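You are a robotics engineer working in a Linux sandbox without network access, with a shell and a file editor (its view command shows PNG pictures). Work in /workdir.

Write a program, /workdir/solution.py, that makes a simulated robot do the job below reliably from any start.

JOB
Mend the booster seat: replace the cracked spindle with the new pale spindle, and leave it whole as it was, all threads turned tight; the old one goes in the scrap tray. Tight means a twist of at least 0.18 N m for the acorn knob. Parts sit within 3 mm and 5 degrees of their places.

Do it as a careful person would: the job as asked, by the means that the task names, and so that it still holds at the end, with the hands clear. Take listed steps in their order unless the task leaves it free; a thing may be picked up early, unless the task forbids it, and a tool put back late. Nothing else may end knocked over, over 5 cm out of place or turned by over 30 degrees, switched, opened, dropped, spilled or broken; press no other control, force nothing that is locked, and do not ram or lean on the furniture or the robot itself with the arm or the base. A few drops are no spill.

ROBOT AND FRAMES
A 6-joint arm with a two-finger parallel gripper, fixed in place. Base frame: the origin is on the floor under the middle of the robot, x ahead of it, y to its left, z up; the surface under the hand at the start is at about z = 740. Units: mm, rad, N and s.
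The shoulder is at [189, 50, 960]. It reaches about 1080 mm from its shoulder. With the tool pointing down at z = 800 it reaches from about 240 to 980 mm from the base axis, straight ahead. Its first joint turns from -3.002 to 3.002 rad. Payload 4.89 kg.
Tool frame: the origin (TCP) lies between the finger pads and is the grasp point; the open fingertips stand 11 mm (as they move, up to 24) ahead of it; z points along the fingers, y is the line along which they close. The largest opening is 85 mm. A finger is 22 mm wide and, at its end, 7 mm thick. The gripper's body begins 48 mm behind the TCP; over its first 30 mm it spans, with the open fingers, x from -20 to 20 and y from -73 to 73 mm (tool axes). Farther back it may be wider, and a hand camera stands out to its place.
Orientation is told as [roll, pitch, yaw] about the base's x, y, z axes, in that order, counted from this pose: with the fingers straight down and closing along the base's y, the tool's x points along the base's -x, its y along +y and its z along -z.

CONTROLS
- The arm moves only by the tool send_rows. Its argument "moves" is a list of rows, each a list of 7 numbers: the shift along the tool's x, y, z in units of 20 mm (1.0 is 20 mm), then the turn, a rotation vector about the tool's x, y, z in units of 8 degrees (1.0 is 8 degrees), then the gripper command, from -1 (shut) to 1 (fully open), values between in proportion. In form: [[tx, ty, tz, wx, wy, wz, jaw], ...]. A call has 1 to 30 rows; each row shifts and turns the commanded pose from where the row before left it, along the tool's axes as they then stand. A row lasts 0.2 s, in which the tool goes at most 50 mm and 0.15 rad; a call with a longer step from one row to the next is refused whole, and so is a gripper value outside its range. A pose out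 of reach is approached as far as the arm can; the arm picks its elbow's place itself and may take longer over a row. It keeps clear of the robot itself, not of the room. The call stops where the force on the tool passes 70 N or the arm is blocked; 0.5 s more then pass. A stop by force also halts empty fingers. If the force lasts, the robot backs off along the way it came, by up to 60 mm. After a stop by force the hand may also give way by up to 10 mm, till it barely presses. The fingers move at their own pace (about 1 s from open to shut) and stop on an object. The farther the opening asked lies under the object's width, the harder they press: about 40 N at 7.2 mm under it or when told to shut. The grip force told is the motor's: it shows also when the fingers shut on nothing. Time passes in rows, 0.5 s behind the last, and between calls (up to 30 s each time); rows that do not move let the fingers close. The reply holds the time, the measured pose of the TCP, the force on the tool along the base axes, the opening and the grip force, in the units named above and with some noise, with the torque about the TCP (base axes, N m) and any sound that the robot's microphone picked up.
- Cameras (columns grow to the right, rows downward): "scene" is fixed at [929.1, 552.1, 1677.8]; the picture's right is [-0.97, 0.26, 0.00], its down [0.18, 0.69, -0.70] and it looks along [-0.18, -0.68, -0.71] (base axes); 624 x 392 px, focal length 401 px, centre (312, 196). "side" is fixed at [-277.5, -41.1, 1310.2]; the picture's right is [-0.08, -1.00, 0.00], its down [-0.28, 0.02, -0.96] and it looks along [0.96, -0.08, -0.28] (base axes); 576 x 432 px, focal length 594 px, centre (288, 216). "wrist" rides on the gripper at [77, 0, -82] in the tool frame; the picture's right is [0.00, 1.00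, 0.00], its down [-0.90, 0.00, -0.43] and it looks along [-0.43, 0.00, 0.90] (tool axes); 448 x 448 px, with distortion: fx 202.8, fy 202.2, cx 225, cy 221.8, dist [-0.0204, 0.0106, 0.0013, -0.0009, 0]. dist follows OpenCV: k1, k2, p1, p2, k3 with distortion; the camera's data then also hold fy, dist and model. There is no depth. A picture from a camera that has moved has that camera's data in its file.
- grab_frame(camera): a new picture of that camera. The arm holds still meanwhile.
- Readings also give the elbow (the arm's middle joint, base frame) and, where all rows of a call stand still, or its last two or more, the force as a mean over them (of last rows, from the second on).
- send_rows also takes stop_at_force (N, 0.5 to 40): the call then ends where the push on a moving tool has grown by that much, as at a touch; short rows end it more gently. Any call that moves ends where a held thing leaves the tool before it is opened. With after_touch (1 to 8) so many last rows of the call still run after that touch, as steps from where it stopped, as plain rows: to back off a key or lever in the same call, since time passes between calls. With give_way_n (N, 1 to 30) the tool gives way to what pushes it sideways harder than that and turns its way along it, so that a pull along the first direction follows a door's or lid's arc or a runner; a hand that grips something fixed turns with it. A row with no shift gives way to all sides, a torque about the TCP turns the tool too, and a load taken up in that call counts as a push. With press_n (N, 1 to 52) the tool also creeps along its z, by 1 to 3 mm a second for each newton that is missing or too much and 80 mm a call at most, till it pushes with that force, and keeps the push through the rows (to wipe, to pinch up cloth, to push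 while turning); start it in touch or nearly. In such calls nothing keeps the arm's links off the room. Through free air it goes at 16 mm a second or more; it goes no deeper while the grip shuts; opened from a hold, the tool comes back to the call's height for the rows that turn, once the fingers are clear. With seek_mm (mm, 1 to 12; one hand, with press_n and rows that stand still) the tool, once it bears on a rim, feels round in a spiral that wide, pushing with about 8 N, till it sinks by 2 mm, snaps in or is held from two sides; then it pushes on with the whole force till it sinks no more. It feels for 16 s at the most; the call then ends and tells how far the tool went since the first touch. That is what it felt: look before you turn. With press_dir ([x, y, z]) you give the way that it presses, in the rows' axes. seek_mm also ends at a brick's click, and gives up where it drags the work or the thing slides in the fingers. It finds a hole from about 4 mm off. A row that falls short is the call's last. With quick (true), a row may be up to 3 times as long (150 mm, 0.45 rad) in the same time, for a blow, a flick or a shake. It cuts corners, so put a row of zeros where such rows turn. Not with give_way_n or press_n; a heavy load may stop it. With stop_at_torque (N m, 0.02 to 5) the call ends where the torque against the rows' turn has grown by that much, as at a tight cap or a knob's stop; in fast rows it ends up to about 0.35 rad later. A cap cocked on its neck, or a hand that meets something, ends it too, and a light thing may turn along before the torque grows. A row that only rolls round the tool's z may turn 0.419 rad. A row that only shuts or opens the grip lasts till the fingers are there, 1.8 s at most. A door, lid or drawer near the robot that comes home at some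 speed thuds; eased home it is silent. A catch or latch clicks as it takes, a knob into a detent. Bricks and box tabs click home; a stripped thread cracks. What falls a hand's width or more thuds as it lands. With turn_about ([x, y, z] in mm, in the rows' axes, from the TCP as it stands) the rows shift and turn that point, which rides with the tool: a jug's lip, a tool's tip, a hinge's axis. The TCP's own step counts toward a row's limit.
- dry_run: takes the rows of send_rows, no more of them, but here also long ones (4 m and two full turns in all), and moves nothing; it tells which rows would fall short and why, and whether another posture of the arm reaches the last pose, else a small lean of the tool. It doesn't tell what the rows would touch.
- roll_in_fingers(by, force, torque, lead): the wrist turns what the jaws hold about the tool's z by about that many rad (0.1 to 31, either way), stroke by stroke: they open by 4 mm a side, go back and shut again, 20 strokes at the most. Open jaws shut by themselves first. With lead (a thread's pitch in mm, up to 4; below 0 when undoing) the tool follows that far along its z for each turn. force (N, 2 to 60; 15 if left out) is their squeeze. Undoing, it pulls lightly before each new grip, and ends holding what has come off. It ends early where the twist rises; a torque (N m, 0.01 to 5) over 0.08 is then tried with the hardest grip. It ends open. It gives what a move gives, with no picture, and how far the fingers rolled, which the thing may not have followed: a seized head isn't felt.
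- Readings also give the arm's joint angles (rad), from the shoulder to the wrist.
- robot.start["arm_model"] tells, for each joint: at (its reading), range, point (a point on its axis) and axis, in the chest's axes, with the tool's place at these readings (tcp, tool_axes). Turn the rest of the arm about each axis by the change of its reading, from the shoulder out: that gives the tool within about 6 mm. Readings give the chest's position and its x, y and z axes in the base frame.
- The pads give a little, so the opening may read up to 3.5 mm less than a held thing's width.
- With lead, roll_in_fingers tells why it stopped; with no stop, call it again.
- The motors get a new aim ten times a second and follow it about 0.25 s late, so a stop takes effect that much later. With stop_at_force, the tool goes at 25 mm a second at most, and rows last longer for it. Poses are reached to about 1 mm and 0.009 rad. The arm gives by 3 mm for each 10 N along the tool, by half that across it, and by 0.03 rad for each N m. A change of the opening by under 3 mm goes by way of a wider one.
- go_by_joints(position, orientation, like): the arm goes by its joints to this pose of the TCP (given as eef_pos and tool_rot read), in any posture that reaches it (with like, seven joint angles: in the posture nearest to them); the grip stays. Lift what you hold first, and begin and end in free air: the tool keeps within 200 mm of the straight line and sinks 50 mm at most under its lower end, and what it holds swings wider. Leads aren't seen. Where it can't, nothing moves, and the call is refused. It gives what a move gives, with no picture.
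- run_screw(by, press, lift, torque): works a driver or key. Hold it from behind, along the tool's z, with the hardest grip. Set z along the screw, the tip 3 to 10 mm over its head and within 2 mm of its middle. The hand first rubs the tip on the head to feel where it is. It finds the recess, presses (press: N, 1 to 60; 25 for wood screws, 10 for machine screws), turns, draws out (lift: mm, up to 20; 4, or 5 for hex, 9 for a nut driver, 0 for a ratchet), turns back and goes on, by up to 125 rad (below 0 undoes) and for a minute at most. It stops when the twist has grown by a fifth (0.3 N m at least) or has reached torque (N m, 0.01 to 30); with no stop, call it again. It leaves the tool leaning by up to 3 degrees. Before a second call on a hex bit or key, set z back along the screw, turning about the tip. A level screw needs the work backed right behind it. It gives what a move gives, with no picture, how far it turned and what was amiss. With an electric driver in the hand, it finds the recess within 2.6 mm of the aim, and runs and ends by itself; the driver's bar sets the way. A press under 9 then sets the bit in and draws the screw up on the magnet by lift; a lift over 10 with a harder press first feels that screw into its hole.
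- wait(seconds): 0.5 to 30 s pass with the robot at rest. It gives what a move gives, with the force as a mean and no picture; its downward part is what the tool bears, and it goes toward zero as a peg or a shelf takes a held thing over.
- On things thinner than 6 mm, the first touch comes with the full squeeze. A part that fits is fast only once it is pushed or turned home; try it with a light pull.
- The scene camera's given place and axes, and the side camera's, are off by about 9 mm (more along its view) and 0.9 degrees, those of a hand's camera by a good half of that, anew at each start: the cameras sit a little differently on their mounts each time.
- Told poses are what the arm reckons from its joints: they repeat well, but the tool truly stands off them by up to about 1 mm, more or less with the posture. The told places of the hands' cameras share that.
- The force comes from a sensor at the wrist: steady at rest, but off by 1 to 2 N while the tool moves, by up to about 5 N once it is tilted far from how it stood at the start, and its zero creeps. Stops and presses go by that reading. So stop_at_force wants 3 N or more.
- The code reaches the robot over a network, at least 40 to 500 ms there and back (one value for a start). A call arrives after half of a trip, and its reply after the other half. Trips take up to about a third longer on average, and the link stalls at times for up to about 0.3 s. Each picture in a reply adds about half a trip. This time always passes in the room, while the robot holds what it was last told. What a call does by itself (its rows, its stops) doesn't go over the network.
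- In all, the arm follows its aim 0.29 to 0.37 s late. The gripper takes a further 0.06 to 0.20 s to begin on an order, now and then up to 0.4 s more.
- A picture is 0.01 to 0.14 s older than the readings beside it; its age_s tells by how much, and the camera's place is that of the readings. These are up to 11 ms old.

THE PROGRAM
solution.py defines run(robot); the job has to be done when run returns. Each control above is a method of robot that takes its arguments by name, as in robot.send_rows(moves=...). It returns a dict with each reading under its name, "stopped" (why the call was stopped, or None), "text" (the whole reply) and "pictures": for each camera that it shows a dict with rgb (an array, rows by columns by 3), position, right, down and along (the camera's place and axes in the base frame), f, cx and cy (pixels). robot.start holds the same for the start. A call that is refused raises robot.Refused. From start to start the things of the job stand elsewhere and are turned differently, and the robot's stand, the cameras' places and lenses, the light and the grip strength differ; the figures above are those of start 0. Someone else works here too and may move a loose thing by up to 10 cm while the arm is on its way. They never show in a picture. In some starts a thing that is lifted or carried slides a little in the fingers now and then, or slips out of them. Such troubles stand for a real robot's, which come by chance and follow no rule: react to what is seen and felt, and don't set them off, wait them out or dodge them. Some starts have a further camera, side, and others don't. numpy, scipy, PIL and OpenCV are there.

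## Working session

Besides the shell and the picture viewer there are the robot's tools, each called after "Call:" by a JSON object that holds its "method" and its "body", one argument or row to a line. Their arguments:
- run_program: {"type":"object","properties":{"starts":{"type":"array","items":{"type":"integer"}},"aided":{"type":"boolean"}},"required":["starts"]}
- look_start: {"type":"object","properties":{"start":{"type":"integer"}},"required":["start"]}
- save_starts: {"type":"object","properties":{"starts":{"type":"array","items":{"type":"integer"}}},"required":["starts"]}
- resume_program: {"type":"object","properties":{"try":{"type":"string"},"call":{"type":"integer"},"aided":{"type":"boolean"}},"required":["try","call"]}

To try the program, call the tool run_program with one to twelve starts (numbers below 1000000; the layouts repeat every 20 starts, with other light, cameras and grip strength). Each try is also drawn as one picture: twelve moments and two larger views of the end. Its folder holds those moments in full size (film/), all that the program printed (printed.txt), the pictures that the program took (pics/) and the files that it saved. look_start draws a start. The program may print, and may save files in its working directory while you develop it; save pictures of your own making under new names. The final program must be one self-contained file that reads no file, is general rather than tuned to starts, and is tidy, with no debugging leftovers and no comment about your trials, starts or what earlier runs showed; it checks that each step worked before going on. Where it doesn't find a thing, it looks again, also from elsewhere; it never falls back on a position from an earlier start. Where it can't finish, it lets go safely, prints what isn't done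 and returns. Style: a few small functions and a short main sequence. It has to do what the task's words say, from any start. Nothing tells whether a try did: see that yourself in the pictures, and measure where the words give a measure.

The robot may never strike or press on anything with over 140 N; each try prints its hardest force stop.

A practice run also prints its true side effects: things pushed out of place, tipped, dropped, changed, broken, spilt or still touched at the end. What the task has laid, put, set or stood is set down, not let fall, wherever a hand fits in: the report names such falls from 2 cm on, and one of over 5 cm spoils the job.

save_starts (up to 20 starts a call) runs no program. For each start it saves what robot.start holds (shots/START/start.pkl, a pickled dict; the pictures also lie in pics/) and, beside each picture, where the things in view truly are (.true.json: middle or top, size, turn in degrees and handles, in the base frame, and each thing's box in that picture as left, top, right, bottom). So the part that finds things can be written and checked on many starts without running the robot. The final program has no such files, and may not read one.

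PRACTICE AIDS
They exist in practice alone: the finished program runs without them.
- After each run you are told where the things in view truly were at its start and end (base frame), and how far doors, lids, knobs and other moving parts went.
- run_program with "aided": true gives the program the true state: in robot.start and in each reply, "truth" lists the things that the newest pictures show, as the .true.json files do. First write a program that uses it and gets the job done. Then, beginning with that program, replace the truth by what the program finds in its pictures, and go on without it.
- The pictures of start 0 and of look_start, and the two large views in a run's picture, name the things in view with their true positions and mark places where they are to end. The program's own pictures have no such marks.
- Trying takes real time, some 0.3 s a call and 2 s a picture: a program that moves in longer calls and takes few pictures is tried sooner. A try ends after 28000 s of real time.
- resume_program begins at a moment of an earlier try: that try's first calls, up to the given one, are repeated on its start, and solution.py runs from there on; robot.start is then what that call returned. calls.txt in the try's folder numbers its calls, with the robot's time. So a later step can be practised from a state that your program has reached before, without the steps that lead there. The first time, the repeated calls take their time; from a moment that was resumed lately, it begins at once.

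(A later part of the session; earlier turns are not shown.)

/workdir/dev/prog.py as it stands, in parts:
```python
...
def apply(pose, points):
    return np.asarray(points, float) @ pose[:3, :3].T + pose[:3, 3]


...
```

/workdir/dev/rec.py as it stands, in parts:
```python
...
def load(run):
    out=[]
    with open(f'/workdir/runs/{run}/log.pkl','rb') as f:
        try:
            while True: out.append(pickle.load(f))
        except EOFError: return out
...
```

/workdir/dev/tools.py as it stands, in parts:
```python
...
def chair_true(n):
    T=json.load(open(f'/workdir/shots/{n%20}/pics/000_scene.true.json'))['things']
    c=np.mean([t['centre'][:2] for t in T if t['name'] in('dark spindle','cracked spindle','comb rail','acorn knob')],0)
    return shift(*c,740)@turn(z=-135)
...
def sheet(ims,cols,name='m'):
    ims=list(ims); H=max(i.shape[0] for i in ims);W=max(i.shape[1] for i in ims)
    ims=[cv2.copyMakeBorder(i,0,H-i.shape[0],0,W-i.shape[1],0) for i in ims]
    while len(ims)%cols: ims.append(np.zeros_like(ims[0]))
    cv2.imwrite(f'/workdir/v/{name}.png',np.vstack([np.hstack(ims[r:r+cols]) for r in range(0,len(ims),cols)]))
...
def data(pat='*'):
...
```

```bash
cd /workdir/dev; sed -n 830,1300p prog.py
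```

```text
    grid, known = level_grid(seat.pose[:3, 3], 60, step), bench.others()
    bare = cv2.GaussianBlur(plan_view(views, [view.evidence(bare_wood, known) for view in views], grid, BENCH), (0, 0), 1)
    behind_front = (grid - seat.pose[:2, 3]) @ seat.pose[:2, 1] > -225
    room = step * cv2.distanceTransform(np.uint8((bare > 0.55) & behind_front), cv2.DIST_L2, 5)
    room = np.minimum(room, cKDTree([*bench.obstacles()[:, :2], *bench.bad_spots]).query(grid)[0])
    cost = norm(grid - apply(seat.pose, [0, -80, 0])[:2], axis=2) + 0.5 * norm(grid, axis=2)
    spots = []
    for rest in rests:
        pose = bench.facing((0, 0)) @ rest
        cells = np.rint(apply(pose, surface(part.shape, 30)[0])[:, :2] / step).astype(int)
        least = np.min([np.roll(room, -cell, (0, 1)) for cell in cells], 0)
        fits = (least > 50) & (norm(grid, axis=2) > 400)
        spots += zip((cost - 2 * np.minimum(least, 90))[fits], [shift(*place) @ pose for place in grid[fits]])
    spots = [spot for _, spot in sorted(spots, key=lambda entry: entry[0])]
    for first in range(0, min(len(spots), 1500), 50):
        some = spots[first:first + 50]
        roomy = bench.room([spot @ inv(part.offset) for spot in some], 50) > 20
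        if roomy.any():
            return some[roomy.argmax()]
    raise Setback(f"there is no room for the {part.name}")


# ---------------------------------------------------------------- handling parts

# The tool's pose on the part, the part's width there, the length of the way in, and whether the grasp only serves to
# set the part down in a better way.
Grasp = namedtuple("Grasp", "pose width approach interim", defaults=[30, False])

KNOB_GRASP = Grasp(hand(z=32), 28)
RAIL_GRASP = Grasp(hand(z=44, yaw=90), 22)
TOP_GRASP = Grasp(hand(z=135), 12, 42)
SIDE_GRASP = Grasp(hand(z=115, pitch=60) @ shift(z=-11), 12)
HOPS = ((0, 0), (1.3, 0), (-1.3, 0), (0, 1.3), (0, -1.3), (2.6, 0), (-2.6, 0))


def ways_to_take(part):
    """Grasps for a loose part, each with the turn about the part's own axis at which it is used."""
    if part.pose[2, 2] > 0.5 and part.shape is RAIL:
        return [(RAIL_GRASP._replace(pose=RAIL_GRASP.pose @ turn(z=flip)), 0) for flip in (0, 180)]
    if part.pose[2, 2] > 0.5:
        return [(KNOB_GRASP if part.shape is KNOB else TOP_GRASP, yaw) for yaw in (0, 45, -45, 90, -90, 135, -135, 180)]
    if part.shape is RAIL:
        return [(Grasp(shift(z=24.8) @ turn(x=90) @ hand(z=11, yaw=yaw), 50), 0) for yaw in (90, -90)]
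    if part.shape is KNOB:
        return [(Grasp(hand(z=17, yaw=yaw, pitch=pitch) @ shift(z=-17), 28, interim=True), 0)
                for yaw, pitch in ((180, -52), (0, 38), (0, 90), (180, -90))]
    return [(Grasp(hand(z=z, yaw=yaw, pitch=pitch) @ shift(z=-depth), 14, interim=pitch != 65), 0)
            for z, yaw, pitch, depth in ((90, 0, 65, 23.5), (70, 0, 93, 18), (70, 180, -93, 18))]


def reach_for(bench, part, grasp):
    """Bring the open hand along its z to the grasp, and see that the part is still there."""
    arm, tool = bench.arm, part.pose @ grasp.pose
    arm.move(tool @ shift(z=-grasp.approach - 3))
    arm.move(tool @ shift(z=-grasp.approach))
    require(not arm.feel(tool, 5), f"the fingers met something on their way to the {part.name}")
    there = bench.track(part, [bench.look()], 3) and norm((part.pose @ grasp.pose - tool)[:3, 3]) < 2.5
    require(there, f"the {part.name} is not between the fingers")


def take(bench, part, grasp):
    """Reach for the part and shut the fingers on it."""
    arm = bench.arm
    if arm.opening != grasp.width + 20:
        arm.grip(grasp.width + 20)
    reach_for(bench, part, grasp)
    arm.grip(0)
    require(abs(arm.width - grasp.width) < 4, f"the fingers did not shut on the {part.name}")
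    x, _, z = (inv(arm.pose) @ part.pose @ grasp.pose)[:3, 3]
    part.put(arm.pose @ shift(x, 0, z) @ inv(grasp.pose), arm)


def lift(bench, height, force):
    """Draw the held part straight up; returns whether it came."""
    stuck = bench.arm.feel(shift(z=height) @ bench.arm.pose, force)
    bench.check_hold()
    return not stuck


def draw_out(bench, height, holder):
    """Lift the held part out of its place, or leave it there if it sticks."""
    part, tool = bench.held, bench.arm.pose
    if not lift(bench, height, 8):
        bench.arm.feel(tool, 8)
        part.put(holder.pose @ part.home if holder else part.pose, holder)
        raise Setback(f"the {part.name} does not come out")


def lower(bench, goal, gap, force=4):
    """Lower the held part onto the goal pose from gap above it; returns how high above it the part stopped."""
    part = bench.held
    tool = goal @ inv(part.offset)
    for height in (gap + 5, gap + 2, gap):
        bench.arm.move(shift(z=height) @ tool)
    bench.arm.feel(shift(z=-10) @ tool, force)
    bench.check_hold()
    note("lowered", part, (part.pose - goal)[2, 3], part.pose, [])
    return (part.pose - goal)[2, 3]


def mate(bench, part, gap, force, low, high):
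    """Lower the held part into its place until it stops between these heights; from a rim, try a little to the side.

    A knob is given its first turn at once, which lets it settle on its stud. The rail, once it is over the studs, is
    pressed harder, so that the tapers of posts and spindles guide it.
    """
    arm, seat = bench.arm, bench.seat
    for x, y in HOPS:
        goal = shift(*apply(turn(z=lean_and_yaw(arm.pose)[1]), [x, y, 0])) @ seat.pose @ part.home
        if part.shape is KNOB:
            goal = goal @ turn(z=bearing(part.pose[:2, 0]) - bearing(goal[:2, 0]))
        height = lower(bench, goal, gap, force)
        if part.shape is KNOB and height > low:
            arm.spin(STROKE, press_n=3)
        if part.shape is RAIL and 2 < height < 32:
            arm.feel(shift(z=-height - 6) @ arm.pose, 14)
        found = bench.track(seat, [bench.look()], 2)
        height = (part.pose - goal)[2, 3]
        note("mate", part, height, None, [])
        if low < height < high:
            return
        if part.shape is KNOB:
            arm.spin(-STROKE / 2 - arm.roll, -1)
        lift(bench, gap + 5 - height, 15)
        require(found, "the seat is not where it was")
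    raise Setback(f"the {part.name} does not go into its place")


def release(bench, pose, holder, clearance, retreat=50):
    """Let go of the held part, which rests at the pose, and draw the hand back."""
    arm = bench.arm
    bench.held.put(pose, holder)
    arm.grip(round(arm.width) + clearance)
    arm.move(arm.pose @ shift(z=-retreat))


def park(bench, part):
    """Set the held part down on the bench, upright if it can stand and the grasp allows it."""
    pitch = np.degrees(np.arccos(np.clip(-part.offset[2, 2], -1, 1)))
    yaws = (0, -45, -85) if part.shape is RAIL else (0,) if pitch < 20 else (0, 90, -90)
    lies = part.shape is SPINDLE or pitch > 70
    spot = free_spot(bench, part, turned(0, np.subtract(yaws, 180), lying(part.shape)) if lies else turned(0, yaws))
    bench.look(shift(z=30) @ spot @ inv(part.offset))
    if abs(lower(bench, spot, 12)) > 9:
        bench.bad_spots.append(spot[:2, 3])
        raise Setback(f"the {part.name} did not come down on the bench")
    release(bench, spot, None, 20)
    part.fallen = lies


def pick_up(bench, part):
    """Take a loose part from the side that leaves the hand most room; returns the grasp."""
    bench.arm.grip(60)
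    locate(bench, part)
    ways = ways_to_take(part)
    opening = ways[0][0].width + 20
    grasp, yaw = ways[bench.roomiest([part.pose @ turn(z=yaw) @ grasp.pose for grasp, yaw in ways], opening, part)]
    part.put(part.pose @ turn(z=yaw))
    hovers = [part.pose @ grasp.pose @ shift(z=-60)]
    if grasp is TOP_GRASP:
        sides = [hovers[0] @ turn(z=angle) for angle in (90, -90)]
        hovers.insert(0, sides[bench.roomiest(sides, opening, part)])
    bench.arm.grip(opening)
    bench.sight(part, *hovers)
    take(bench, part, grasp)
    if grasp is TOP_GRASP:
        draw_out(bench, 22, None)
    return grasp


def fetch(bench, part):
    """Get the part into the hand as it is needed on the seat, setting it down in between where it lies badly."""
    for _ in range(3):
        if bench.held is part:
            park(bench, part)
        if not pick_up(bench, part).interim:
            return
    raise Setback(f"the {part.name} cannot be taken in the right way")


def back_off(bench):
    """Get clear of whatever the hand may touch."""
    arm = bench.arm
    arm.grip(arm.opening)
    with suppress(Setback):
        bench.check_hold()
    if bench.held:
        arm.feel(shift(z=40) @ arm.pose, 10)
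    else:
        arm.grip(max(arm.opening, min(round(arm.width) + 14, 85)))
        arm.feel(arm.pose @ shift(z=-50), 10)


def let_go(bench):
    """Set down what the hand still holds, and get clear."""
    arm, part = bench.arm, bench.held
    with suppress(Setback):
        back_off(bench)
        if bench.held is bench.new and -part.offset[2, 2] > 0.9:
            bench.travel(shift(z=40) @ bench.stand.pose @ inv(part.offset))
        elif bench.held:
            park(bench, part)
    if bench.held:
        arm.feel(shift(z=BENCH - arm.pose[2, 3]) @ arm.pose)
        part.put(part.pose)
        back_off(bench)


# ---------------------------------------------------------------- the knobs' threads

def regrip_knob(bench, knob, height, roll, opening):
    """Open, turn the wrist back to this angle, centre it on the post at this height above the knob's place, shut."""
    arm = bench.arm
    arm.grip(38)
    arm.spin(roll - arm.roll)
    place = bench.seat.pose @ shift(z=height) @ knob.home @ KNOB_GRASP.pose
    tool = shift(*place[:3, 3]) @ turn(z=lean_and_yaw(arm.pose)[1]) @ turn(y=180)
    miss = as_six(inv(arm.pose) @ tool)
    if norm(miss[:3]) > 0.8 or norm(miss[3:]) > 0.6:
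        arm.send([miss])
    arm.grip(opening)
    if abs(arm.width - KNOB_GRASP.width) > 4:
        bench.lose(knob)
        raise Setback(f"the fingers did not shut on the {knob.name}")


def unscrew(bench, knob):
    """Turn the knob off its post, and end holding it."""
    arm = bench.arm
    arm.grip(38)
    bench.sight(knob, knob.pose @ hand(0, 20, 80))
    reach_for(bench, knob, KNOB_GRASP._replace(approach=26))
    for stroke in range(16):
        free = (stroke + 1) * STROKE_LEAD > THREAD_LENGTH
        regrip_knob(bench, knob, min(stroke * STROKE_LEAD, THREAD_LENGTH), STROKE / 2, 0 if free or not stroke else 23)
        arm.spin(-STROKE, -STROKE_LEAD)
        if free:
            knob.put(arm.pose @ inv(KNOB_GRASP.pose), arm)
            if lift(bench, 12, 4):
                arm.spin(-arm.roll, -6)
                return
            knob.put(bench.seat.pose @ knob.home, bench.seat)
    raise Setback(f"the {knob.name} does not come off")


def tighten(bench, knob):
    """Turn a started knob down; it has to go the thread's length and then hold the twist without giving."""
    arm, angle = bench.arm, STROKE
    for stroke in range(1, 6):
        regrip_knob(bench, knob, THREAD_LENGTH - stroke * STROKE_LEAD, -STROKE / 2, 23)
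        stopped = arm.spin(STROKE, press_n=3, stop_at_torque=0.25)
        angle += arm.roll + STROKE / 2
        if stopped:
            break
    regrip_knob(bench, knob, 0, 0, 23)
    for _ in range(4):
        arm.reading, arm.opening = bench.robot.roll_in_fingers(by=15, force=15, torque=TIGHT, lead=1), 42
        rolled = np.degrees(arm.reading.get("fingers rolled", 0))
        angle += rolled
        tight = "torque" in (arm.reading["stopped"] or "") and rolled < 10
        if tight:
            break
    note("turns", knob, angle / 360, None, [])
    require(tight and angle / 360 > THREAD_LENGTH - 2, f"the {knob.name} does not run home")
    arm.move(arm.pose @ shift(z=-30))


# ---------------------------------------------------------------- the steps of the job

def survey(bench):
    seat = bench.seat
    overview, front = measure_seat(bench)
    bench.cracked = find_crack(bench, front)
    bench.cracked.name, bench.new.home = "cracked spindle", bench.cracked.home
    bench.overviews = [overview] + [bench.look(seat.pose @ hand(x, y, 380)) for x, y in ((200, -130), (370, -110))]
    for thing in (bench.tray, bench.new):
        if not find(bench, thing, bench.overviews, seat.pose[:2, 3], 400):
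            bench.overviews += [bench.look(seat.pose @ hand(x, y, 380)) for x, y in ((-250, -110), (250, 30))]
            require(find(bench, thing, bench.overviews, seat.pose[:2, 3], 600), f"the {thing.name} was not found")


def take_off_knobs(bench):
    for knob in bench.knobs:
        if knob.holder is bench.seat:
            unscrew(bench, knob)
        if bench.held is knob:
            park(bench, knob)


def lift_rail(bench, rail):
    bench.arm.grip(60)
    bench.sight(rail, rail.pose @ RAIL_GRASP.pose @ shift(z=-60))
    take(bench, rail, RAIL_GRASP)
    draw_out(bench, 80, bench.seat)
    bench.sight(bench.seat, None)


def take_off_rail(bench):
    if bench.rail.holder is bench.seat:
        lift_rail(bench, bench.rail)
    if bench.held is bench.rail:
        park(bench, bench.rail)


def pull_cracked_spindle(bench):
    arm, seat, spindle = bench.arm, bench.seat, bench.cracked
    arm.grip(60)
    bench.sight(spindle, spindle.pose @ shift(y=-70) @ SIDE_GRASP.pose)
    take(bench, spindle, SIDE_GRASP)
    draw_out(bench, 32, seat)
    arm.move(seat.pose @ shift(y=-70) @ inv(seat.pose) @ arm.pose)


def lay_in_tray(bench, spindle):
    """Lay the held spindle along the tray, foot first."""
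    arm, tray = bench.arm, bench.tray
    locate(bench, tray)
    tools = [shift(0, lean / 4, TRAY_FLOOR + 12) @ turn(x=lean) @ turn(z=yaw) @ turn(x=-80)
             @ shift(z=-SPINDLE_LENGTH / 2) @ inv(spindle.offset) for lean in (0, 15, -15, 30, -30) for yaw in (90, -90)]
    tool = tools[bench.roomiest([tray.pose @ tool for tool in tools], 24, tray)]
    bench.sight(tray, tray.pose @ shift(z=65) @ tool)
    arm.move(tray.pose @ shift(z=30) @ tool)
    arm.feel(tray.pose @ shift(z=-15) @ tool, 3)
    bench.check_hold()
    bench.sight(tray, None)
    release(bench, spindle.pose, None, 12, 60)


def in_tray(bench):
    """Whether the picture shows a spindle's worth of dark wood inside the tray."""
    tray, step = bench.tray, 2
    view = bench.look(bench.facing(tray.pose[:3, 3]) @ hand(0, -40, 230))
    require(bench.track(tray, [view]), "the tray is not where it was")
    grid = np.dstack(np.meshgrid(np.arange(-92, 93, step), np.arange(-42, 43, step))) @ tray.pose[:2, :2].T
    wood = plan_view([view], [view.evidence(red, ())], grid + tray.pose[:2, 3], BENCH + TRAY_FLOOR + 8) > 0.5
    note("in tray", None, wood.sum() * step ** 2, None, [])
    return wood.sum() * step ** 2 > 900


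def scrap_cracked_spindle(bench):
    spindle = bench.cracked
    if spindle.holder is bench.seat:
        pull_cracked_spindle(bench)
    elif bench.held is not spindle:
        if in_tray(bench):
            return
        pick_up(bench, spindle)
    lay_in_tray(bench, spindle)
    if not in_tray(bench):
        bench.lose(spindle)
        raise Setback("the cracked spindle is not in the tray")


def insert_new_spindle(bench):
    seat, spindle = bench.seat, bench.new
    if spindle.holder is seat:
        return
    if bench.held is not spindle:
        fetch(bench, spindle)
    bench.travel(seat.pose @ shift(0, -60, 45) @ spindle.home @ inv(spindle.offset))
    bench.arm.move(seat.pose @ shift(z=34) @ spindle.home @ inv(spindle.offset))
    bench.sight(seat, None)
    mate(bench, spindle, 26, 4, -5, 11)
    release(bench, seat.pose @ spindle.home, seat, 15)


def bring_over_posts(bench, rail):
    seat = bench.seat
    bench.sight(seat, seat.pose @ shift(0, -45, 76) @ rail.home @ inv(rail.offset))
    bench.arm.move(seat.pose @ shift(z=70) @ rail.home @ inv(rail.offset))
    bench.sight(seat, None)


def put_on_rail(bench):
    """A rail that was taken lying flat is only threaded on the posts, and then taken again from above."""
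    seat, rail = bench.seat, bench.rail
    if rail.holder is None:
        fetch(bench, rail)
    if bench.held is rail and rail.offset[2, 2] > -0.5:
        bring_over_posts(bench, rail)
        require(lower(bench, seat.pose @ shift(z=36) @ rail.home, 10, 5) < -5, "the rail does not go onto the posts")
        release(bench, seat.pose @ rail.home, seat, 34)
    if rail.holder is seat:
        lift_rail(bench, rail)
    bring_over_posts(bench, rail)
    mate(bench, rail, 46, 5, -3, 3)
    release(bench, seat.pose @ rail.home, seat, 22)


def screw_on(bench, knob):
    arm, seat = bench.arm, bench.seat
    if knob.holder is seat:
        unscrew(bench, knob)
    fetch(bench, knob)
    views = [bench.look(seat.pose @ shift(z=30) @ knob.home @ inv(knob.offset))]
    arm.spin(-STROKE / 2 - arm.roll)
    require(bench.track(seat, views + [bench.look()]), "the seat is not where it was")
    mate(bench, knob, STUD_LENGTH + 3.5, 3, THREAD_LENGTH - 3.5, THREAD_LENGTH + 2.5)
    knob.put(seat.pose @ knob.home, seat)
    tighten(bench, knob)


def screw_on_left_knob(bench):
    screw_on(bench, bench.knobs[1])


def screw_on_right_knob(bench):
    screw_on(bench, bench.knobs[0])


def check_the_seat(bench):
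    """See from two sides that each part sits in its place."""
    seat = bench.seat
    bench.arm.grip(85)
    views = [bench.look(seat.pose @ hand(x, -110, 300, 0, 35)) for x in (60, -60)]
    require(bench.track(seat, views), "the seat is not where it was")
    for part in bench.things:
        if part.holder is seat:
            slack = (0, 0, 0, 2, 2, 0) if part.shape is SPINDLE else (0, 0, 4, 0, 0, 0)
            pose, share = fit(part.shape, part.pose, views, slack, bench.others(part))
            miss = as_six(inv(part.pose) @ pose)
            note("inspect", part, share, pose, views, miss)
            require(share > 0.45 and miss[2] < 3 and norm(miss[3:]) < 5, f"the {part.name} is not in its place")


def attempt(bench, step):
    """Do a step; after a setback get clear, find again what was lost, and go on with it."""
    for number in range(TRIES):
        try:
            if number:
                bench.seat.lost |= bool(bench.arm.reading["stopped"] and bench.overviews)
                back_off(bench)
            for thing in bench.things:
                if thing.lost:
                    locate(bench, thing)
            step(bench)
            return True
        except (Setback, bench.robot.Refused) as setback:
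            print(f"{step.__name__}: {setback}")
    return False


def run(robot):
    bench = Bench(robot)
    steps = [survey, take_off_knobs, take_off_rail, scrap_cracked_spindle, insert_new_spindle, put_on_rail,
             screw_on_left_knob, screw_on_right_knob, check_the_seat]
    while steps and attempt(bench, steps[0]):
        steps.pop(0)
    if steps:
        let_go(bench)
        print("Not done:", ", ".join(step.__name__.replace("_", " ") for step in steps))
    else:
        print("The seat is mended and the cracked spindle lies in the tray.")
```

```bash
cd /workdir/dev; cat rec.py; cat go.sh drops.sh build.py; cat harvest.py; cat t9.py; ps aux | grep -i harvest | head
```

```text
"""Development harness: records calls, replays an earlier try, compares estimates with the truth."""
import pickle,json,os,sys,time,traceback,zlib
import numpy as np,cv2
import prog
from prog import *
np.set_printoptions(precision=1,suppress=True,linewidth=170)
class End(BaseException): pass
class Rec:
    def __init__(s,robot,replay=None,upto=0,stop=None,out='log.pkl'):
        s.robot=robot; s.old=replay or []; s.upto=upto; s.stop=stop; s.n=0; s.truth=[]; s.f=open(out,'wb') if out else None
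        s.start=s.old[0][2] if s.old else robot.start; s.save('start',{},s.start); s.t0=time.time(); s.time=0
        s.notes=open('notes.txt','w') if out else None
        s.Refused=getattr(robot,'Refused',ValueError)
    said=0
    def say(s,*a):
        s.said+=1
        if s.said<8: print(*a)
        if s.notes: print(*a,file=s.notes)
    def save(s,name,k,r):
        if s.f: pickle.dump((name,k,r),s.f); s.f.flush()
    def __getattr__(s,name):
        def call(**k):
            if s.stop and s.n>=s.stop: raise End
            s.n+=1
            if s.n<=s.upto:
                if s.old[s.n][0]!=name: print('REPLAY MISMATCH at',s.n,name,s.old[s.n][0]); raise End
                r=s.old[s.n][2]
            elif s.robot is None: raise End
            else: r=getattr(s.robot,name)(**k)
            s.save(name,k,r); s.time=r.get('time_s',s.time)
            if r.get('truth') and r.get('pictures'): s.truth=r['truth']
            if s.n>s.upto or s.robot is None:
                extra=[l for l in r['text'].split('\n') if any(w in l for w in ('reach','leant','stops so far','left the','slid','slip'))and not l.startswith(('truth','{','['))]
                if (r.get('stopped') and not any(w in r['stopped'] for w in('changed by as much','torque asked'))) or extra: s.say(' #',s.n,(r.get('stopped') or '')[14:60],[e[:50] for e in extra if not e.startswith('stopped')])
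            return r
        return call
def load(run):
    out=[]
    with open(f'/workdir/runs/{run}/log.pkl','rb') as f:
        try:
            while True: out.append(pickle.load(f))
        except EOFError: return out
CEN={'knob':('acorn',17.5),'rail':('comb rail',25),'spindle':('spindle',75.5),'tray':('scrap',4),'seat':('booster',0)}
def make_note(rec,hook=None):
    def note(tag,thing,share,pose,views,*more):
        nm=thing.name if thing else ''; key=[k for k in CEN if k in nm]; err=''
        if key and rec.truth and views:
            name,h=CEN[key[0]]; c=apply(pose,[0,-79 if key[0]=='seat' else 0,120.5 if key[0]=='seat' else h])
            ts=[t for t in rec.truth if name in t['name'] and 'stand' not in t['name']]
            if ts:
                t=min(ts,key=lambda t:norm(np.array(t.get('centre',t.get('top')))-c)); e=c-t.get('centre',t.get('top'))
                err=f"err {turn(z=135)[:3,:3]@e} tilt {t.get('tilt')}"
                if key[0] in('rail','seat','tray'): err+=' dyaw %.1f'%((bearing(pose[:2,0])-t['yaw']+90)%180-90)
        if tag.startswith('hold'): more=(as_six(inv(thing.holder.pose)@pose@inv(thing.offset))[[0,2,4]],)
        if rec.n>=rec.upto or rec.robot is None: print(rec.n,'%.0fs'%rec.time,tag,nm,'%.2f'%share,err,*more,file=rec.notes or sys.stdout,flush=True)
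        if hook: hook(rec,tag,thing,share,pose,views)
    return note
class Dropper:
    """Practice only: opens the fingers part of the way through a carry, behind the program's back."""
    def __init__(s,rec,plan):
        s.rec=rec; s.plan=dict(plan); s.carry=-1; s.part=None; s.k=0; s.seen={}; s.bench=None; s.key=None
    def __getattr__(s,n): return getattr(s.rec,n)
    def send_rows(s,moves,**k):
        b=s.bench; part=b.held if b else None
        if part is not s.part:
            s.part=part; s.k=0.0
            if part:
                late=b.new.holder is b.seat
                s.key=part.name.split()[0]+('2' if late else '1')
        if part and s.key in s.plan and not k.get('press_n'):
            for i,m in enumerate(moves):
                s.k+=20*norm(m[:3])
                if s.k>s.plan[s.key]:
                    del s.plan[s.key]
                    s.rec.send_rows(moves=moves[:i+1],**k)
                    s.rec.send_rows(moves=[[0]*6+[min(1,(b.arm.width+12)/42.5-1)]])
                    r=dict(s.rec.send_rows(moves=[[0]*6+[-1]])); r['stopped']='the held thing left the tool'
                    P=inv(b.seat.pose)@b.arm.pose; print(' DROP',s.key,'call',s.rec.n,apply(inv(b.seat.pose),r['eef_pos']).round()); return r
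        return s.rec.send_rows(moves=moves,**k)
def claim(plans):
    for i,p in enumerate(plans):
        try: os.mkdir(f'/workdir/dev/claims/{i}'); return p
        except FileExistsError: pass
    return {}
def main(robot,run=None,upto=0,stop=None,hook=None,out='log.pkl',plans=None):
    if plans: robot.start['plan']=claim(plans)
    rec=Rec(robot,load(run) if run else None,upto,stop,out); prog.note=make_note(rec,hook)
    rob=rec
    if rec.start.get('plan'):
        rob=Dropper(rec,rec.start['plan']); init=prog.Bench.__init__; print('plan',rec.start['plan'])
        def keep(s,r): init(s,r); rob.bench=s
        prog.Bench.__init__=keep
    try: prog.run(rob)
    except End: pass
    except Exception: traceback.print_exc(file=sys.stdout)
    print('calls',rec.n,'real %.0f'%(time.time()-rec.t0))
#!/bin/bash
# go.sh [run upto [stop]] : write the development wrapper
if [ -z "$1" ]; then A=""; else A=",'$1',$2,${3:-None}"; fi
cat > /workdir/solution.py <<E
import sys; sys.path.insert(0,'/workdir/dev')
import rec
def run(robot): rec.main(robot$A)
E
#!/bin/bash
# drops.sh 'python list of plans'
rm -rf /workdir/dev/claims; mkdir /workdir/dev/claims
cat > /workdir/solution.py <<F
import sys; sys.path.insert(0,'/workdir/dev')
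import rec
def run(robot): rec.main(robot,plans=$1)
F
# build.py : prog.py without its note() lines -> ../solution.py
import re
s=open('/workdir/dev/prog.py').read()
s=s.replace('def note(*args):\n    pass\n\n\n','')
s=re.sub(r'^ *note\(.*\)\n','',s,flags=re.M)
assert 'note(' not in s
compile(s,'solution.py','exec'); open('/workdir/solution.py','w').write(s); print(s.count('\n'),'lines, longest',max(map(len,s.split('\n'))))
# harvest.py run... : replay with the current prog and keep every noted fit in data/RUN.pkl
import rec,prog,io,contextlib,sys,os,copy
from tools import *
os.makedirs('data',exist_ok=True)
B=[]; init=prog.Bench.__init__
def keep(s,r): init(s,r); B.append(s)
prog.Bench.__init__=keep
for run in sys.argv[1:]:
    out=[]; memo={}
    def hook(r,tag,thing,share,pose,views):
        if not views: return
        b=B[-1]; vs=[]
        for v in views:
            w=copy.copy(v); w.rgb=memo.setdefault(id(v.rgb),(v.rgb,np.uint8(v.rgb.round())))[1]; w.mount=v.mount.copy(); w.blind=list(v.blind); vs.append(w)
        out.append(dict(n=r.n,tag=tag,name=thing.name,share=share,pose=pose,prior=thing.pose if thing.offset is not None else None,views=vs,truth=r.truth,tool=b.arm.pose,seat=b.seat.pose,
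           others=[(t.name,t.pose) for t in b.standing(thing)],parts=[(t.name,t.offset) for t in b.things if t.holder is thing]))
    L=rec.load(run)
    with contextlib.redirect_stdout(io.StringIO()) as o: rec.main(None,run,len(L)-1,None,hook,None)
    print(run,len(out),'MISMATCH' in o.getvalue()); pickle.dump(out,open(f'data/{run}.pkl','wb'))
# re-run find() on harvested find records: t9.py run n name [fallen]
from tools import *
import prog
class R: start={'eef_pos':[0,0,0],'tool_rot':[0,0,0],'width':85}
def bench_of(d):
    b=Bench(R()); b.seat.put(d['seat']); b.things=[b.seat]
    for n,p in d['others']:
        if n=='seat': continue
        t=Thing(n,shape_of(n),red); t.put(p); b.things.append(t)
    n=d['name']; t={'rail':b.rail,'tray':b.tray,'new spindle':b.new}.get(n) or Thing(n,shape_of(n),red,np.eye(4))
    t.put(d['prior'] if d['prior'] is not None else d['pose']); b.things.append(t); return b,t
def redo(d,fallen,radius=140,views=None):
    b,t=bench_of(d); t.fallen=fallen; out=[]
    prog.note=lambda tag,th,share,pose,views,*a: out.append((tag,share,pose))
    t0=time.time(); ok=find(b,t,views or views_of(d),t.pose[:2,3],radius)
    return ok,t,out,time.time()-t0
if __name__=='__main__':
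    for run,ns,fallen in(('023_start28',(216,230,244,255,269),False),('023_start19',(216,),True),('023_start14',(285,),True)):
        D=data(run)
        for n in ns:
            d=[d for d in D if d['n']==n and d['tag'].startswith('find')][0]
            ok,t,out,dt=redo(d,fallen); print(run,n,ok,(inv(d['seat'])@t.pose)[:3,3],'%.1fs'%dt,[(a[5:],round(float(b),2)) for a,b,_ in out])
agent     5300  0.0  0.0   4320  2700 ?        S    17:53   0:00 grep -i harvest
```

```bash
cd /workdir/dev; cat calls.py; for a in "024_start8 138 144" "024_start11 141 147" "024_start11 167 171" "024_start11 276 280" "023_start14 272 276" "023_start19 202 208"; do echo == $a; python3 calls.py $a; done 2>&1 | cut -c1-230; ls data
```

```text
import sys,rec
from tools import *
L=rec.load(sys.argv[1]); T=chair_true(int(sys.argv[1].split('start')[1]))
for i in range(int(sys.argv[2]),min(len(L),int(sys.argv[3])+1)):
    n,k,r=L[i]
    if 'eef_pos' not in r: print(i,n); continue
    P=inv(T)@tool(r); l,y=lean_and_yaw(P)
    print(i,n[:4],{a[-6:]:b for a,b in k.items() if a!='moves'},len(k.get('moves',[])),r['time_s'],P[:3,3].round(1),'yaw %.0f lean %.0f'%(y-90,norm(l)),r['force'],r['width'],(r.get('stopped') or '')[:50])
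== 024_start8 138 144
138 send {} 2 299.9 [  0.7  -0.9 274.1] yaw -270 lean 0 [0.1, 0.2, -0.2] 41.6 
139 send {'_force': 5} 1 302.0 [  1.8  -0.6 242.7] yaw 90 lean 0 [-0.1, 0.7, -0.1] 41.6 
140 grab_frame
141 send {} 1 304.1 [  1.1  -0.2 243. ] yaw 90 lean 0 [0.0, 0.1, 0.1] 22.1 
142 send {'_force': 8} 3 308.2 [  1.   -0.2 319.4] yaw 90 lean 0 [-0.4, 0.2, -0.1] 0.0 stopped in row 3: the held thing left the tool; th
143 send {} 1 309.3 [  1.1  -0.3 319.3] yaw 90 lean 0 [-0.1, 0.2, -0.5] 0.0 
144 send {} 1 310.7 [  1.   -0.2 319.3] yaw 90 lean 0 [0.1, 0.0, -0.4] 14.1 
== 024_start11 141 147
141 send {'_force': 5} 1 326.9 [  1.4  -0.1 243.5] yaw 90 lean 0 [-0.1, 0.5, 0.6] 42.4 
142 grab_frame
143 send {} 1 329.8 [  1.5  -0.  243.6] yaw 90 lean 0 [0.2, -0.2, 0.4] 22.0 
144 send {'_force': 8} 2 334.0 [  1.2   0.1 323.4] yaw 90 lean 0 [-0.2, -0.4, -1.9] 22.0 
145 send {} 1 335.6 [  1.2   0.1 323.3] yaw 90 lean 0 [0.0, 0.0, -0.2] 34.4 
146 send {} 1 337.4 [  1.2   0.1 323.3] yaw 90 lean 0 [-0.1, 0.0, -0.1] 0.0 
147 send {} 1 338.6 [  1.2   0.1 323.3] yaw 90 lean 0 [-0.1, -0.2, -0.2] 0.0 
== 024_start11 167 171
167 send {'_force': 5} 1 376.2 [  0.9  -0.4 242.7] yaw -270 lean 0 [-0.2, 0.2, 0.6] 42.4 
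168 grab_frame
169 send {} 1 378.6 [  1.1  -0.2 243.1] yaw -270 lean 0 [0.4, -1.1, 1.1] 22.0 
170 send {'_force': 8} 2 381.9 [  0.7  -0.4 297.3] yaw -270 lean 0 [-0.2, 0.3, 0.4] 0.0 stopped in row 2: the held thing left the tool; th
171 send {} 1 383.1 [  0.6  -0.3 297.2] yaw -270 lean 0 [-0.2, 0.2, 0.3] 0.0 
== 024_start11 276 280
276 send {'_force': 5} 1 621.0 [249.1  92.   43.6] yaw -270 lean 0 [0.1, 0.0, 0.2] 42.0 
277 grab_frame
278 send {} 1 623.4 [249.2  91.9  43.4] yaw -270 lean 0 [-0.1, 0.3, 0.5] 22.0 
279 send {} 8 626.2 [249.   91.4 319.2] yaw -270 lean 0 [-0.2, 0.2, 0.0] 0.0 stopped in row 8: the held thing left the tool; th
280 send {} 1 627.4 [249.   91.4 319.4] yaw -270 lean 0 [-0.5, 0.0, 0.3] 0.0 
== 023_start14 272 276
272 send {'_force': 5} 1 528.9 [382.1 -13.1  44.8] yaw 4 lean 0 [-0.2, -0.5, 1.5] 42.1 
273 grab_frame
274 send {} 1 531.1 [382.  -13.1  45. ] yaw 4 lean 0 [-1.3, 0.3, 7.0] 21.9 
275 send {} 8 533.3 [381.8 -13.2 287.9] yaw 4 lean 0 [0.2, -0.7, 0.8] 0.0 stopped in row 8: the held thing left the tool; th
276 send {} 1 534.3 [381.7 -13.1 286.6] yaw 4 lean 0 [0.6, -1.0, 1.3] 0.0 
== 023_start19 202 208
202 grab_frame
203 send {} 1 425.0 [232.2 -59.  144.4] yaw 1 lean 0 [-0.6, 0.2, 0.7] 12.6 
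204 send {'_force': 8} 1 426.6 [232.3 -59.6 167.1] yaw 1 lean 0 [-0.7, 0.2, 0.1] 12.6 
205 send {} 8 429.0 [231.9 -59.6 411.4] yaw 1 lean 0 [-0.8, 0.6, -0.1] 12.6 
206 send {} 8 431.4 [-19.2 -61.4 411.4] yaw -0 lean 0 [-0.4, 0.4, 0.5] 12.6 
207 send {'_force': 12} 6 434.6 [-18.9 -61.  357. ] yaw -0 lean 0 [-1.2, 0.2, 0.2] 0.0 stopped in row 2: the held thing left the tool; th
208 send {} 1 435.6 [-18.9 -61.1 356.9] yaw -0 lean 0 [-0.9, 0.6, 0.3] 0.0 
021_start12.pkl
021_start3.pkl
021_start4.pkl
021_start5.pkl
021_start6.pkl
021_start7.pkl
022_start0.pkl
022_start10.pkl
022_start11.pkl
022_start13.pkl
022_start14.pkl
022_start15.pkl
022_start16.pkl
022_start17.pkl
022_start18.pkl
022_start7.pkl
022_start8.pkl
022_start9.pkl
023_start14.pkl
023_start15.pkl
023_start18.pkl
023_start19.pkl
023_start21.pkl
023_start22.pkl
023_start23.pkl
023_start24.pkl
023_start25.pkl
023_start26.pkl
023_start27.pkl
023_start28.pkl
024_start0.pkl
024_start10.pkl
024_start11.pkl
024_start13.pkl
024_start2.pkl
024_start3.pkl
024_start4.pkl
024_start5.pkl
024_start6.pkl
024_start7.pkl
024_start8.pkl
```

```bash
sleep 60; cat /tmp/bash_jobs.1000/2b78bb7b05c4/rc; tail -n 45 /tmp/bash_jobs.1000/2b78bb7b05c4/stdout | cut -c1-200; cd /workdir/dev; cat tools.py show.py
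```

```text
0
   276 1 534.3 [381.7 -13.1 286.6] [0.6, -1.0, 1.3] [0.14, 0.07, 0.0] 0.0 31.8  []
023_start19
   203 1 425.0 [232.2 -59.  144.4] [-0.6, 0.2, 0.7] [-0.01, -0.08, 0.01] 12.6 33.4  []
   204 1 426.6 [232.3 -59.6 167.1] [-0.7, 0.2, 0.1] [-0.01, -0.09, 0.01] 12.6 33.1  []
   205 8 429.0 [231.9 -59.6 411.4] [-0.8, 0.6, -0.1] [-0.07, -0.11, -0.01] 12.6 33.5  []
   206 8 431.4 [-19.2 -61.4 411.4] [-0.4, 0.4, 0.5] [-0.06, -0.05, 0.0] 12.6 32.8  []
   207 6 434.6 [-18.9 -61.  357. ] [-1.2, 0.2, 0.2] [0.0, -0.15, 0.0] 0.0 26.1 row 2: the held thing left the too ['heard: thud']
   208 1 435.6 [-18.9 -61.1 356.9] [-0.9, 0.6, 0.3] [-0.06, -0.11, 0.0] 0.0 26.3  []
pos: [654.8, -274.4, 1097.0]
tool_rot: [0.0, -0.005, -0.789]
force: [-1.2, 0.2, 0.2]
ft_torque: [0.0, -0.15, 0.0]
width: 0.0
grip_force: 26.1
joint angles: [-0.639, 0.356, 0.0, 1.264, 1.625, 1.571, 0.15]
elbow: [183.2, -83.2, 1358.0]
joints allow a turn about the tool's z of: [2.793, -3.142]
chest position: [0.3, 0.0, 959.9]
chest axes: [[1.0, 0.0, -0.0001], [0.0, 1.0, 0.0], [0.0001, 0.0, 1.0]]
heard: thud
stopped in row 2: the held thing left the tool; the commanded pose is now the measured one
023_start14: 167:cracked(-4.2,1.5,4.2) 176:cracked(-0.,6.6,-0.) 228:new(0.8,0.3,3.) 240:new(-0.4,0.8,4.4) 
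023_start15: 177:cracked(2.1,0.2,3.) 229:rail(0.,4.3,-0.) 
023_start18: 170:cracked(-2.9,1.7,3.4) 176:cracked(-0.,4.5,-0.) 
023_start19: 70:right(0.,8.5,-0.) 180:cracked(-3.2,1.,9.2) 
023_start21: 175:cracked(0.,4.1,-0.) 178:cracked(-0.6,-0.8,7.2) 362:right(-0.,3.4,0.) 
023_start22: 174:cracked(-0.3,2.9,1.1) 177:cracked(-1.8,1.2,4.7) 
023_start23: 178:cracked(0.7,0.4,4.8) 
023_start24: 142:rail(-0.,18.9,-0.) 146:rail(0.,7.9,-0.) 178:cracked(-1.8,0.6,5.2) 229:rail(-0.,7.2,0.) 
023_start25: 173:cracked(-1.6,2.1,2.4) 176:cracked(-3.,3.1,6.3) 
023_start26: 180:cracked(-3.2,0.7,8.3) 233:rail(-0.,5.2,0.) 
023_start27: 176:cracked(0.,3.6,-0.) 
023_start28: 176:cracked(0.,3.7,-0.) 
024_start0: 
024_start10: 
024_start11: 69:right(0.,3.9,-0.) 224:cracked(0.,3.1,0.) 
024_start13: 
024_start17: 
024_start2: 184:cracked(-1.2,4.3,2.5) 
024_start3: 193:cracked(0.,2.9,-0.) 
024_start4: 221:cracked(-1.7,1.,5.6) 
024_start5: 82:right(-0.,5.7,0.) 160:rail(-0.,5.8,0.) 189:cracked(-2.9,6.6,3.5) 
024_start6: 178:cracked(-0.,4.,0.) 187:cracked(-0.,4.6,0.) 
024_start7: 
024_start8: 170:rail(0.,4.2,-0.) 238:cracked(-0.6,-5.4,6.9) 
import pickle,json,glob,sys,time
import numpy as np,cv2
np.set_printoptions(precision=2,suppress=True,linewidth=180)
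import prog as V
from prog import *
six=as_six
def tool(r):
    T=shift(*r['eef_pos']); T[:3,:3]=Rotation.from_euler('xyz',r['tool_rot']).as_matrix()@np.diag([-1.,1,-1]); return T
def loadviews(run,mount):
    log=pickle.load(open(f'/workdir/runs/{run}/log.pkl','rb'))
    return [View(g['pictures']['wrist'],mount,moved(tool(r),hand_shape(r['width']))) for r,g in log if 'wrist' in g['pictures']],[g.get('truth') for r,g in log if 'wrist' in g['pictures']]
def truth(n): return {t['name']:t for f in glob.glob(f'/workdir/shots/{n%20}/pics/*.true.json') for t in json.load(open(f))['things']}
def chair_true(n):
    T=json.load(open(f'/workdir/shots/{n%20}/pics/000_scene.true.json'))['things']
    c=np.mean([t['centre'][:2] for t in T if t['name'] in('dark spindle','cracked spindle','comb rail','acorn knob')],0)
    return shift(*c,740)@turn(z=-135)
def chair_shape(sockets=SOCKETS,rail=True,knobs=POSTS):
    s=list(V.SEAT)
    for x in sockets: s+=moved(shift(x,0,SOCKET_FLOOR),V.SPINDLE)
    if rail: s+=moved(shift(z=RAIL_BOTTOM),V.RAIL)
    for x in knobs: s+=moved(shift(x,0,KNOB_BOTTOM),V.KNOB)
    return s
def draw(view,shape,s=2,others=(),hand=True,gam=1):
    im=cv2.resize((255*(view.rgb[:,:,::-1]/255)**gam).astype(np.uint8),None,fx=s,fy=s,interpolation=cv2.INTER_CUBIC)
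    def dot(p,c): cv2.circle(im,tuple(np.round(((p+.5)*s-.5)*8).astype(int)),7,c,-1,cv2.LINE_AA,3)
    if hand and view.blind:
        p,_=outline(view.blind,view.pose[:3,3],.015)
        for q in view.project(p[~hidden(p+(view.pose[:3,3]-p)*.01,view.pose[:3,3],view.blind)]):
            if abs(q).max()<2000: dot(q,(255,0,255))
    if len(shape):
        p,n=visible_outline(view,shape,others)
        if len(p):
            px=view.project(p); o,c=edge_offsets(view,px,n,2)
            for q,oo,cc in zip(px,o,c): dot(q,(0,255,0) if abs(oo)<.8 and cc>4 else (255,128,0))
    return im
def sheet(ims,cols,name='m'):
    ims=list(ims); H=max(i.shape[0] for i in ims);W=max(i.shape[1] for i in ims)
    ims=[cv2.copyMakeBorder(i,0,H-i.shape[0],0,W-i.shape[1],0) for i in ims]
    while len(ims)%cols: ims.append(np.zeros_like(ims[0]))
    cv2.imwrite(f'/workdir/v/{name}.png',np.vstack([np.hstack(ims[r:r+cols]) for r in range(0,len(ims),cols)]))
MS=(5,5,8,.7,.7,.7)
def calibrated(n):
    m=np.zeros(6); vs,tr=loadviews(f'012_start{n}',m); T=chair_true(n)
    T,q=fit(chair_shape(),T,vs[:1],(20,20,0,0,0,5),reaches=(10,6,3),mount_slack=MS)
    T,q=fit(chair_shape(),T,vs[:5],(20,20,2,0,0,5),reaches=(10,6,4,2.5,2),mount_slack=MS)
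    return vs,T,m,q
def data(pat='*'):
    out=[]
    for f in sorted(glob.glob(f'/workdir/dev/data/{pat}.pkl')):
        for d in pickle.load(open(f,'rb')):
            d['run']=f.split('/')[-1][:-4]
            for v in d['views']:
                if v.rgb.dtype==np.uint8: v.rgb=v.rgb.view(U8)
            out.append(d)
    return out
class U8(np.ndarray): pass
def views_of(d):
    import copy
    vs=[copy.copy(v) for v in d['views']]
    for v in vs: v.rgb=np.asarray(v.rgb,np.float32); v.mount=v.mount.copy()
    return vs
def shape_of(name): return V.KNOB if 'knob' in name else V.SPINDLE if 'spindle' in name else getattr(V,name.upper())
def others_of(d): return [s for n,p in d['others'] for s in moved(p,shape_of(n))]
def assembly_of(d): return shape_of(d['name'])+[s for n,p in d['parts'] for s in moved(p,shape_of(n))]
def crop(view,shape,others=(),size=360,pad=1.25,gam=.8):
    px=view.project(np.concatenate([s.reshape(-1,3) for s in shape])).clip(0,447); c=(px.max(0)+px.min(0))/2; h=max((px.max(0)-px.min(0)).max()*pad/2,12); s=size/(2*h)
    M=np.array([[s,0,size/2-s*c[0]],[0,s,size/2-s*c[1]]])
    im=cv2.warpAffine((255*(view.rgb[:,:,::-1]/255)**gam).astype(np.uint8),M,(size,size),flags=cv2.INTER_CUBIC)
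    p,n=visible_outline(view,shape,others)
    if len(p):
        px=view.project(p); o,cc=edge_offsets(view,px,n,2)
        for q,oo,k in zip(px,o,cc): cv2.circle(im,tuple(np.round((M@np.r_[q,1])*8).astype(int)),9,(0,255,0) if abs(oo)<.8 and k>4 else (255,128,0),-1,cv2.LINE_AA,3)
    return im
# show.py run cols scale call... : replay offline and draw the fits noted at these calls
import sys,rec,tools,prog,io,contextlib
from tools import *
run,cols,sc=sys.argv[1],int(sys.argv[2]),float(sys.argv[3]); calls=[int(a) for a in sys.argv[4:]]; ims=[]
B=[]; init=prog.Bench.__init__
def keep(s,r): init(s,r); B.append(s)
prog.Bench.__init__=keep
def hook(r,tag,thing,share,pose,views):
    if r.n in calls:
        for v in views:
            shape=B[0].assembly(thing) if thing.name=='seat' else thing.shape
            im=draw(v,moved(pose,shape),sc,B[0].others(thing),gam=.8); cv2.putText(im,f'{r.n} {tag} {thing.name} {share:.2f}',(4,16),0,.55,(255,255,0),2); ims.append(im)
L=rec.load(run)
buf=io.StringIO()
with contextlib.redirect_stdout(buf if calls else sys.stdout): rec.main(None,run,len(L)-1,max(calls) if calls else None,hook,None)
if calls:
    print('\n'.join(l for l in buf.getvalue().split('\n') if l.split(' ')[0] in map(str,calls) or 'MISM' in l or 'Error' in l)); sheet(ims,cols)
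```

```bash
cd /workdir/dev; grep -h "plan\|DROP\|Not done\|mended" /workdir/runs/024_*/printed.txt | cut -c1-150 | head -80; python3 - <<'E'
from tools import *
D=data('024_start7')
d=[d for d in D if d['tag'].startswith('find')][-1]
for t in d['truth']: print(t)
E
```

```text
plan {'rail1': 300, 'new1': 420}
 DROP rail1 call 148 [222. -32. 323.]
Not done: take off rail, scrap cracked spindle, insert new spindle, put on rail, screw on left knob, screw on right knob, check the seat
plan {'cracked1': 520, 'new1': 720, 'right2': 100}
 DROP cracked1 call 167 [-250. -145.  396.]
Not done: scrap cracked spindle, insert new spindle, put on rail, screw on left knob, screw on right knob, check the seat
plan {'rail1': 70, 'right2': 300}
 DROP rail1 call 146 [ -0.  -0. 323.]
 DROP right2 call 418 [ 201. -124.  316.]
The seat is mended and the cracked spindle lies in the tray.
plan {'right1': 450, 'left1': 330, 'cracked1': 900}
 DROP right1 call 68 [ 283. -156.  134.]
 DROP left1 call 130 [191.  92. 317.]
 DROP cracked1 call 184 [-283.  -63.  347.]
Not done: scrap cracked spindle, insert new spindle, put on rail, screw on left knob, screw on right knob, check the seat
plan {'left1': 200, 'new1': 200, 'rail2': 100}
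 DROP left1 call 123 [ 75. -20. 315.]
 DROP new1 call 205 [285.  71. 376.]
 DROP rail2 call 269 [319. -51. 163.]
Not done: put on rail, screw on left knob, screw on right knob, check the seat
plan {'right1': 250, 'left1': 500, 'new1': 600}
 DROP right1 call 69 [ 217. -150.  280.]
 DROP left1 call 130 [ 332. -121.  280.]
 DROP new1 call 215 [-21. -60. 274.]
The seat is mended and the cracked spindle lies in the tray.
plan {'right1': 40, 'cracked1': 90, 'left2': 200}
 DROP right1 call 67 [105.  -1. 316.]
 DROP cracked1 call 184 [-20. -80. 213.]
 DROP left2 call 279 [ 218. -152.  245.]
Not done: screw on right knob, check the seat
plan {'left1': 60, 'rail2': 620}
 DROP left1 call 126 [-70.  -5. 315.]
 DROP rail2 call 273 [ 38. -46. 318.]
Not done: put on rail, screw on left knob, screw on right knob, check the seat
plan {'right1': 10, 'rail2': 450}
 DROP right1 call 65 [105.   0. 287.]
 DROP rail2 call 244 [269. -17. 320.]
Not done: put on rail, screw on left knob, screw on right knob, check the seat
plan {'rail1': 560, 'cracked1': 40}
 DROP rail1 call 147 [417. -22. 250.]
 DROP cracked1 call 172 [-21. -45. 213.]
The seat is mended and the cracked spindle lies in the tray.
plan {'new1': 330, 'left2': 420, 'right2': 450}
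 DROP new1 call 203 [ 87.  50. 411.]
Not done: insert new spindle, put on rail, screw on left knob, screw on right knob, check the seat
plan {'cracked1': 250, 'new1': 60, 'left2': 520}
 DROP cracked1 call 192 [-22. -80. 397.]
 DROP new1 call 264 [204.  -9. 237.]
Not done: insert new spindle, put on rail, screw on left knob, screw on right knob, check the seat
{'name': 'dark spindle', 'centre': [729.0, -286.0, 875.0], 'size': [18.0, 18.0, 151.0], 'yaw': -135.0, 'tilt': 0, 'foot_top_z': [800.0, 951.0]}
{'name': 'pale spindle', 'centre': [647.0, -422.0, 814.0], 'size': [18.0, 18.0, 151.0], 'yaw': 150.0, 'tilt': 14, 'foot_top_z': [739.0, 890.0]}
{'name': 'dark spindle', 'centre': [670.0, -346.0, 875.0], 'size': [18.0, 18.0, 151.0], 'yaw': -135.0, 'tilt': 0, 'foot_top_z': [800.0, 951.0]}
{'name': 'dark spindle', 'centre': [640.0, -375.0, 875.0], 'size': [18.0, 18.0, 151.0], 'yaw': -135.0, 'tilt': 0, 'foot_top_z': [800.0, 951.0]}
{'name': 'comb rail', 'centre': [434.0, -572.0, 765.0], 'size': [260.0, 22.0, 50.0], 'yaw': 140.0, 'tilt': 0, 'foot_top_z': [740.0, 790.0]}
{'name': 'acorn knob', 'centre': [515.0, -492.0, 757.0], 'size': [28.0, 28.0, 35.0], 'yaw': 10.0, 'tilt': 0, 'foot_top_z': [740.0, 775.0]}
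{'name': 'acorn knob', 'centre': [424.0, -421.0, 757.0], 'size': [28.0, 28.0, 35.0], 'yaw': 32.0, 'tilt': 0, 'foot_top_z': [740.0, 775.0]}
{'name': 'cracked spindle', 'centre': [891.0, -97.0, 752.0], 'size': [18.0, 18.0, 151.0], 'yaw': -41.0, 'tilt': 93, 'foot_top_z': [735.0, 768.0]}
{'name': 'scrap', 'top': [890.0, -98.0, 744.0], 'size': [194.0, 94.0], 'yaw': -132.0}
{'name': 'booster seat', 'centre': [629.0, -275.0, 860.0], 'size': [282.0, 218.0, 241.0], 'yaw': -135.0, 'tilt': 0, 'foot_top_z': [740.0, 981.0]}
{'name': 'spindle stand', 'centre': [660.0, -505.0, 752.0], 'size': [70.0, 70.0, 24.0], 'yaw': -155.0, 'tilt': 0, 'foot_top_z': [740.0, 764.0]}
```

```bash
cd /workdir/dev; cat > t10.py <<'E'
# for every fall in the given runs: crop round the true place of the fallen part, in the first two pictures after it
import rec,sys,re
from tools import *
ims=[]
for run in sys.argv[1:]:
    L=rec.load(run); T=chair_true(int(run.split('start')[1]))
    for i,(n,k,r) in enumerate(L):
        if n=='send_rows' and r['width']<1 and L[i-1][2].get('width',0)>5:
            pics=[j for j in range(i,len(L)) if L[j][0]=='grab_frame'][:2]
            odd=[]
            for j in pics:
                for t in L[j][2].get('truth',[]):
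                    if t.get('tilt',0)>5 and not(t['name']=='cracked spindle' and norm(np.array(t['centre'])[:2]-apply(T,[-310,-18,0])[:2])<40 and t['centre'][2]<755): odd.append(t)
            print(run,i,apply(inv(T),r['eef_pos']).round(),{(t['name'],tuple(apply(inv(T),t['centre']).round().astype(int).tolist()),t['tilt']) for t in odd})
            if pics:
                im=L[pics[0]][2]['pictures']['wrist']['rgb'][:330,:,::-1].copy(); im=cv2.resize(im,None,fx=.8,fy=.8,interpolation=cv2.INTER_AREA); cv2.putText(im,f'{run[4:]} {i}',(4,16),0,.55,(255,255,0),2); ims.append(im)
sheet(ims,5)
E
python3 t10.py 024_start{0,2,3,4,5,6,7,8,10,11,13,17} 023_start14 023_start19
```

```text
024_start0 148 [222. -32. 323.] {('comb rail', (221, -32, 70), 21)}
024_start2 69 [ 218. -149.  279.] set()
024_start2 130 [ 334. -119.  280.] set()
024_start2 215 [-19. -61. 274.] {('pale spindle', (-11, -141, 82), 93)}
024_start3 67 [104.  -0. 316.] set()
024_start3 279 [ 218. -148.  245.] set()
024_start4 126 [-69.  -5. 316.] {('acorn knob', (-104, -62, 88), 90)}
024_start4 273 [ 39. -46. 318.] {('acorn knob', (-103, -67, 88), 90)}
024_start5 244 [268. -16. 320.] {('comb rail', (248, -32, 11), 90), ('acorn knob', (449, -579, -680), 95)}
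024_start6 147 [416. -21. 250.] set()
024_start7 203 [ 87.  48. 410.] {('pale spindle', (91, 38, 74), 14)}
024_start8 142 [  1.  -0. 319.] set()
024_start8 192 [-22. -81. 397.] {('cracked spindle', (-55, -127, 82), 93)}
024_start8 264 [205. -10. 237.] {('pale spindle', (189, -4, 88), 14)}
024_start10 167 [-251. -147.  398.] {('cracked spindle', (-29, -505, -732), 93)}
024_start11 146 [  1.   0. 323.] set()
024_start11 170 [  1.  -0. 297.] set()
024_start11 279 [249.  91. 319.] {('comb rail', (247, 49, 11), 90)}
024_start11 418 [ 202. -124.  316.] set()
024_start13 68 [ 283. -155.  134.] set()
024_start13 130 [192.  92. 317.] set()
024_start13 184 [-283.  -64.  347.] {('cracked spindle', (-225, 26, 30), 73)}
024_start17 123 [ 74. -20. 315.] {('acorn knob', (794, -1119, -726), 90)}
024_start17 205 [283.  72. 376.] {('acorn knob', (794, -1119, -726), 90)}
024_start17 269 [318. -50. 163.] {('comb rail', (326, 3, 11), 90), ('acorn knob', (794, -1119, -726), 90)}
023_start14 275 [382. -13. 288.] set()
023_start19 207 [-19. -61. 357.] set()
```

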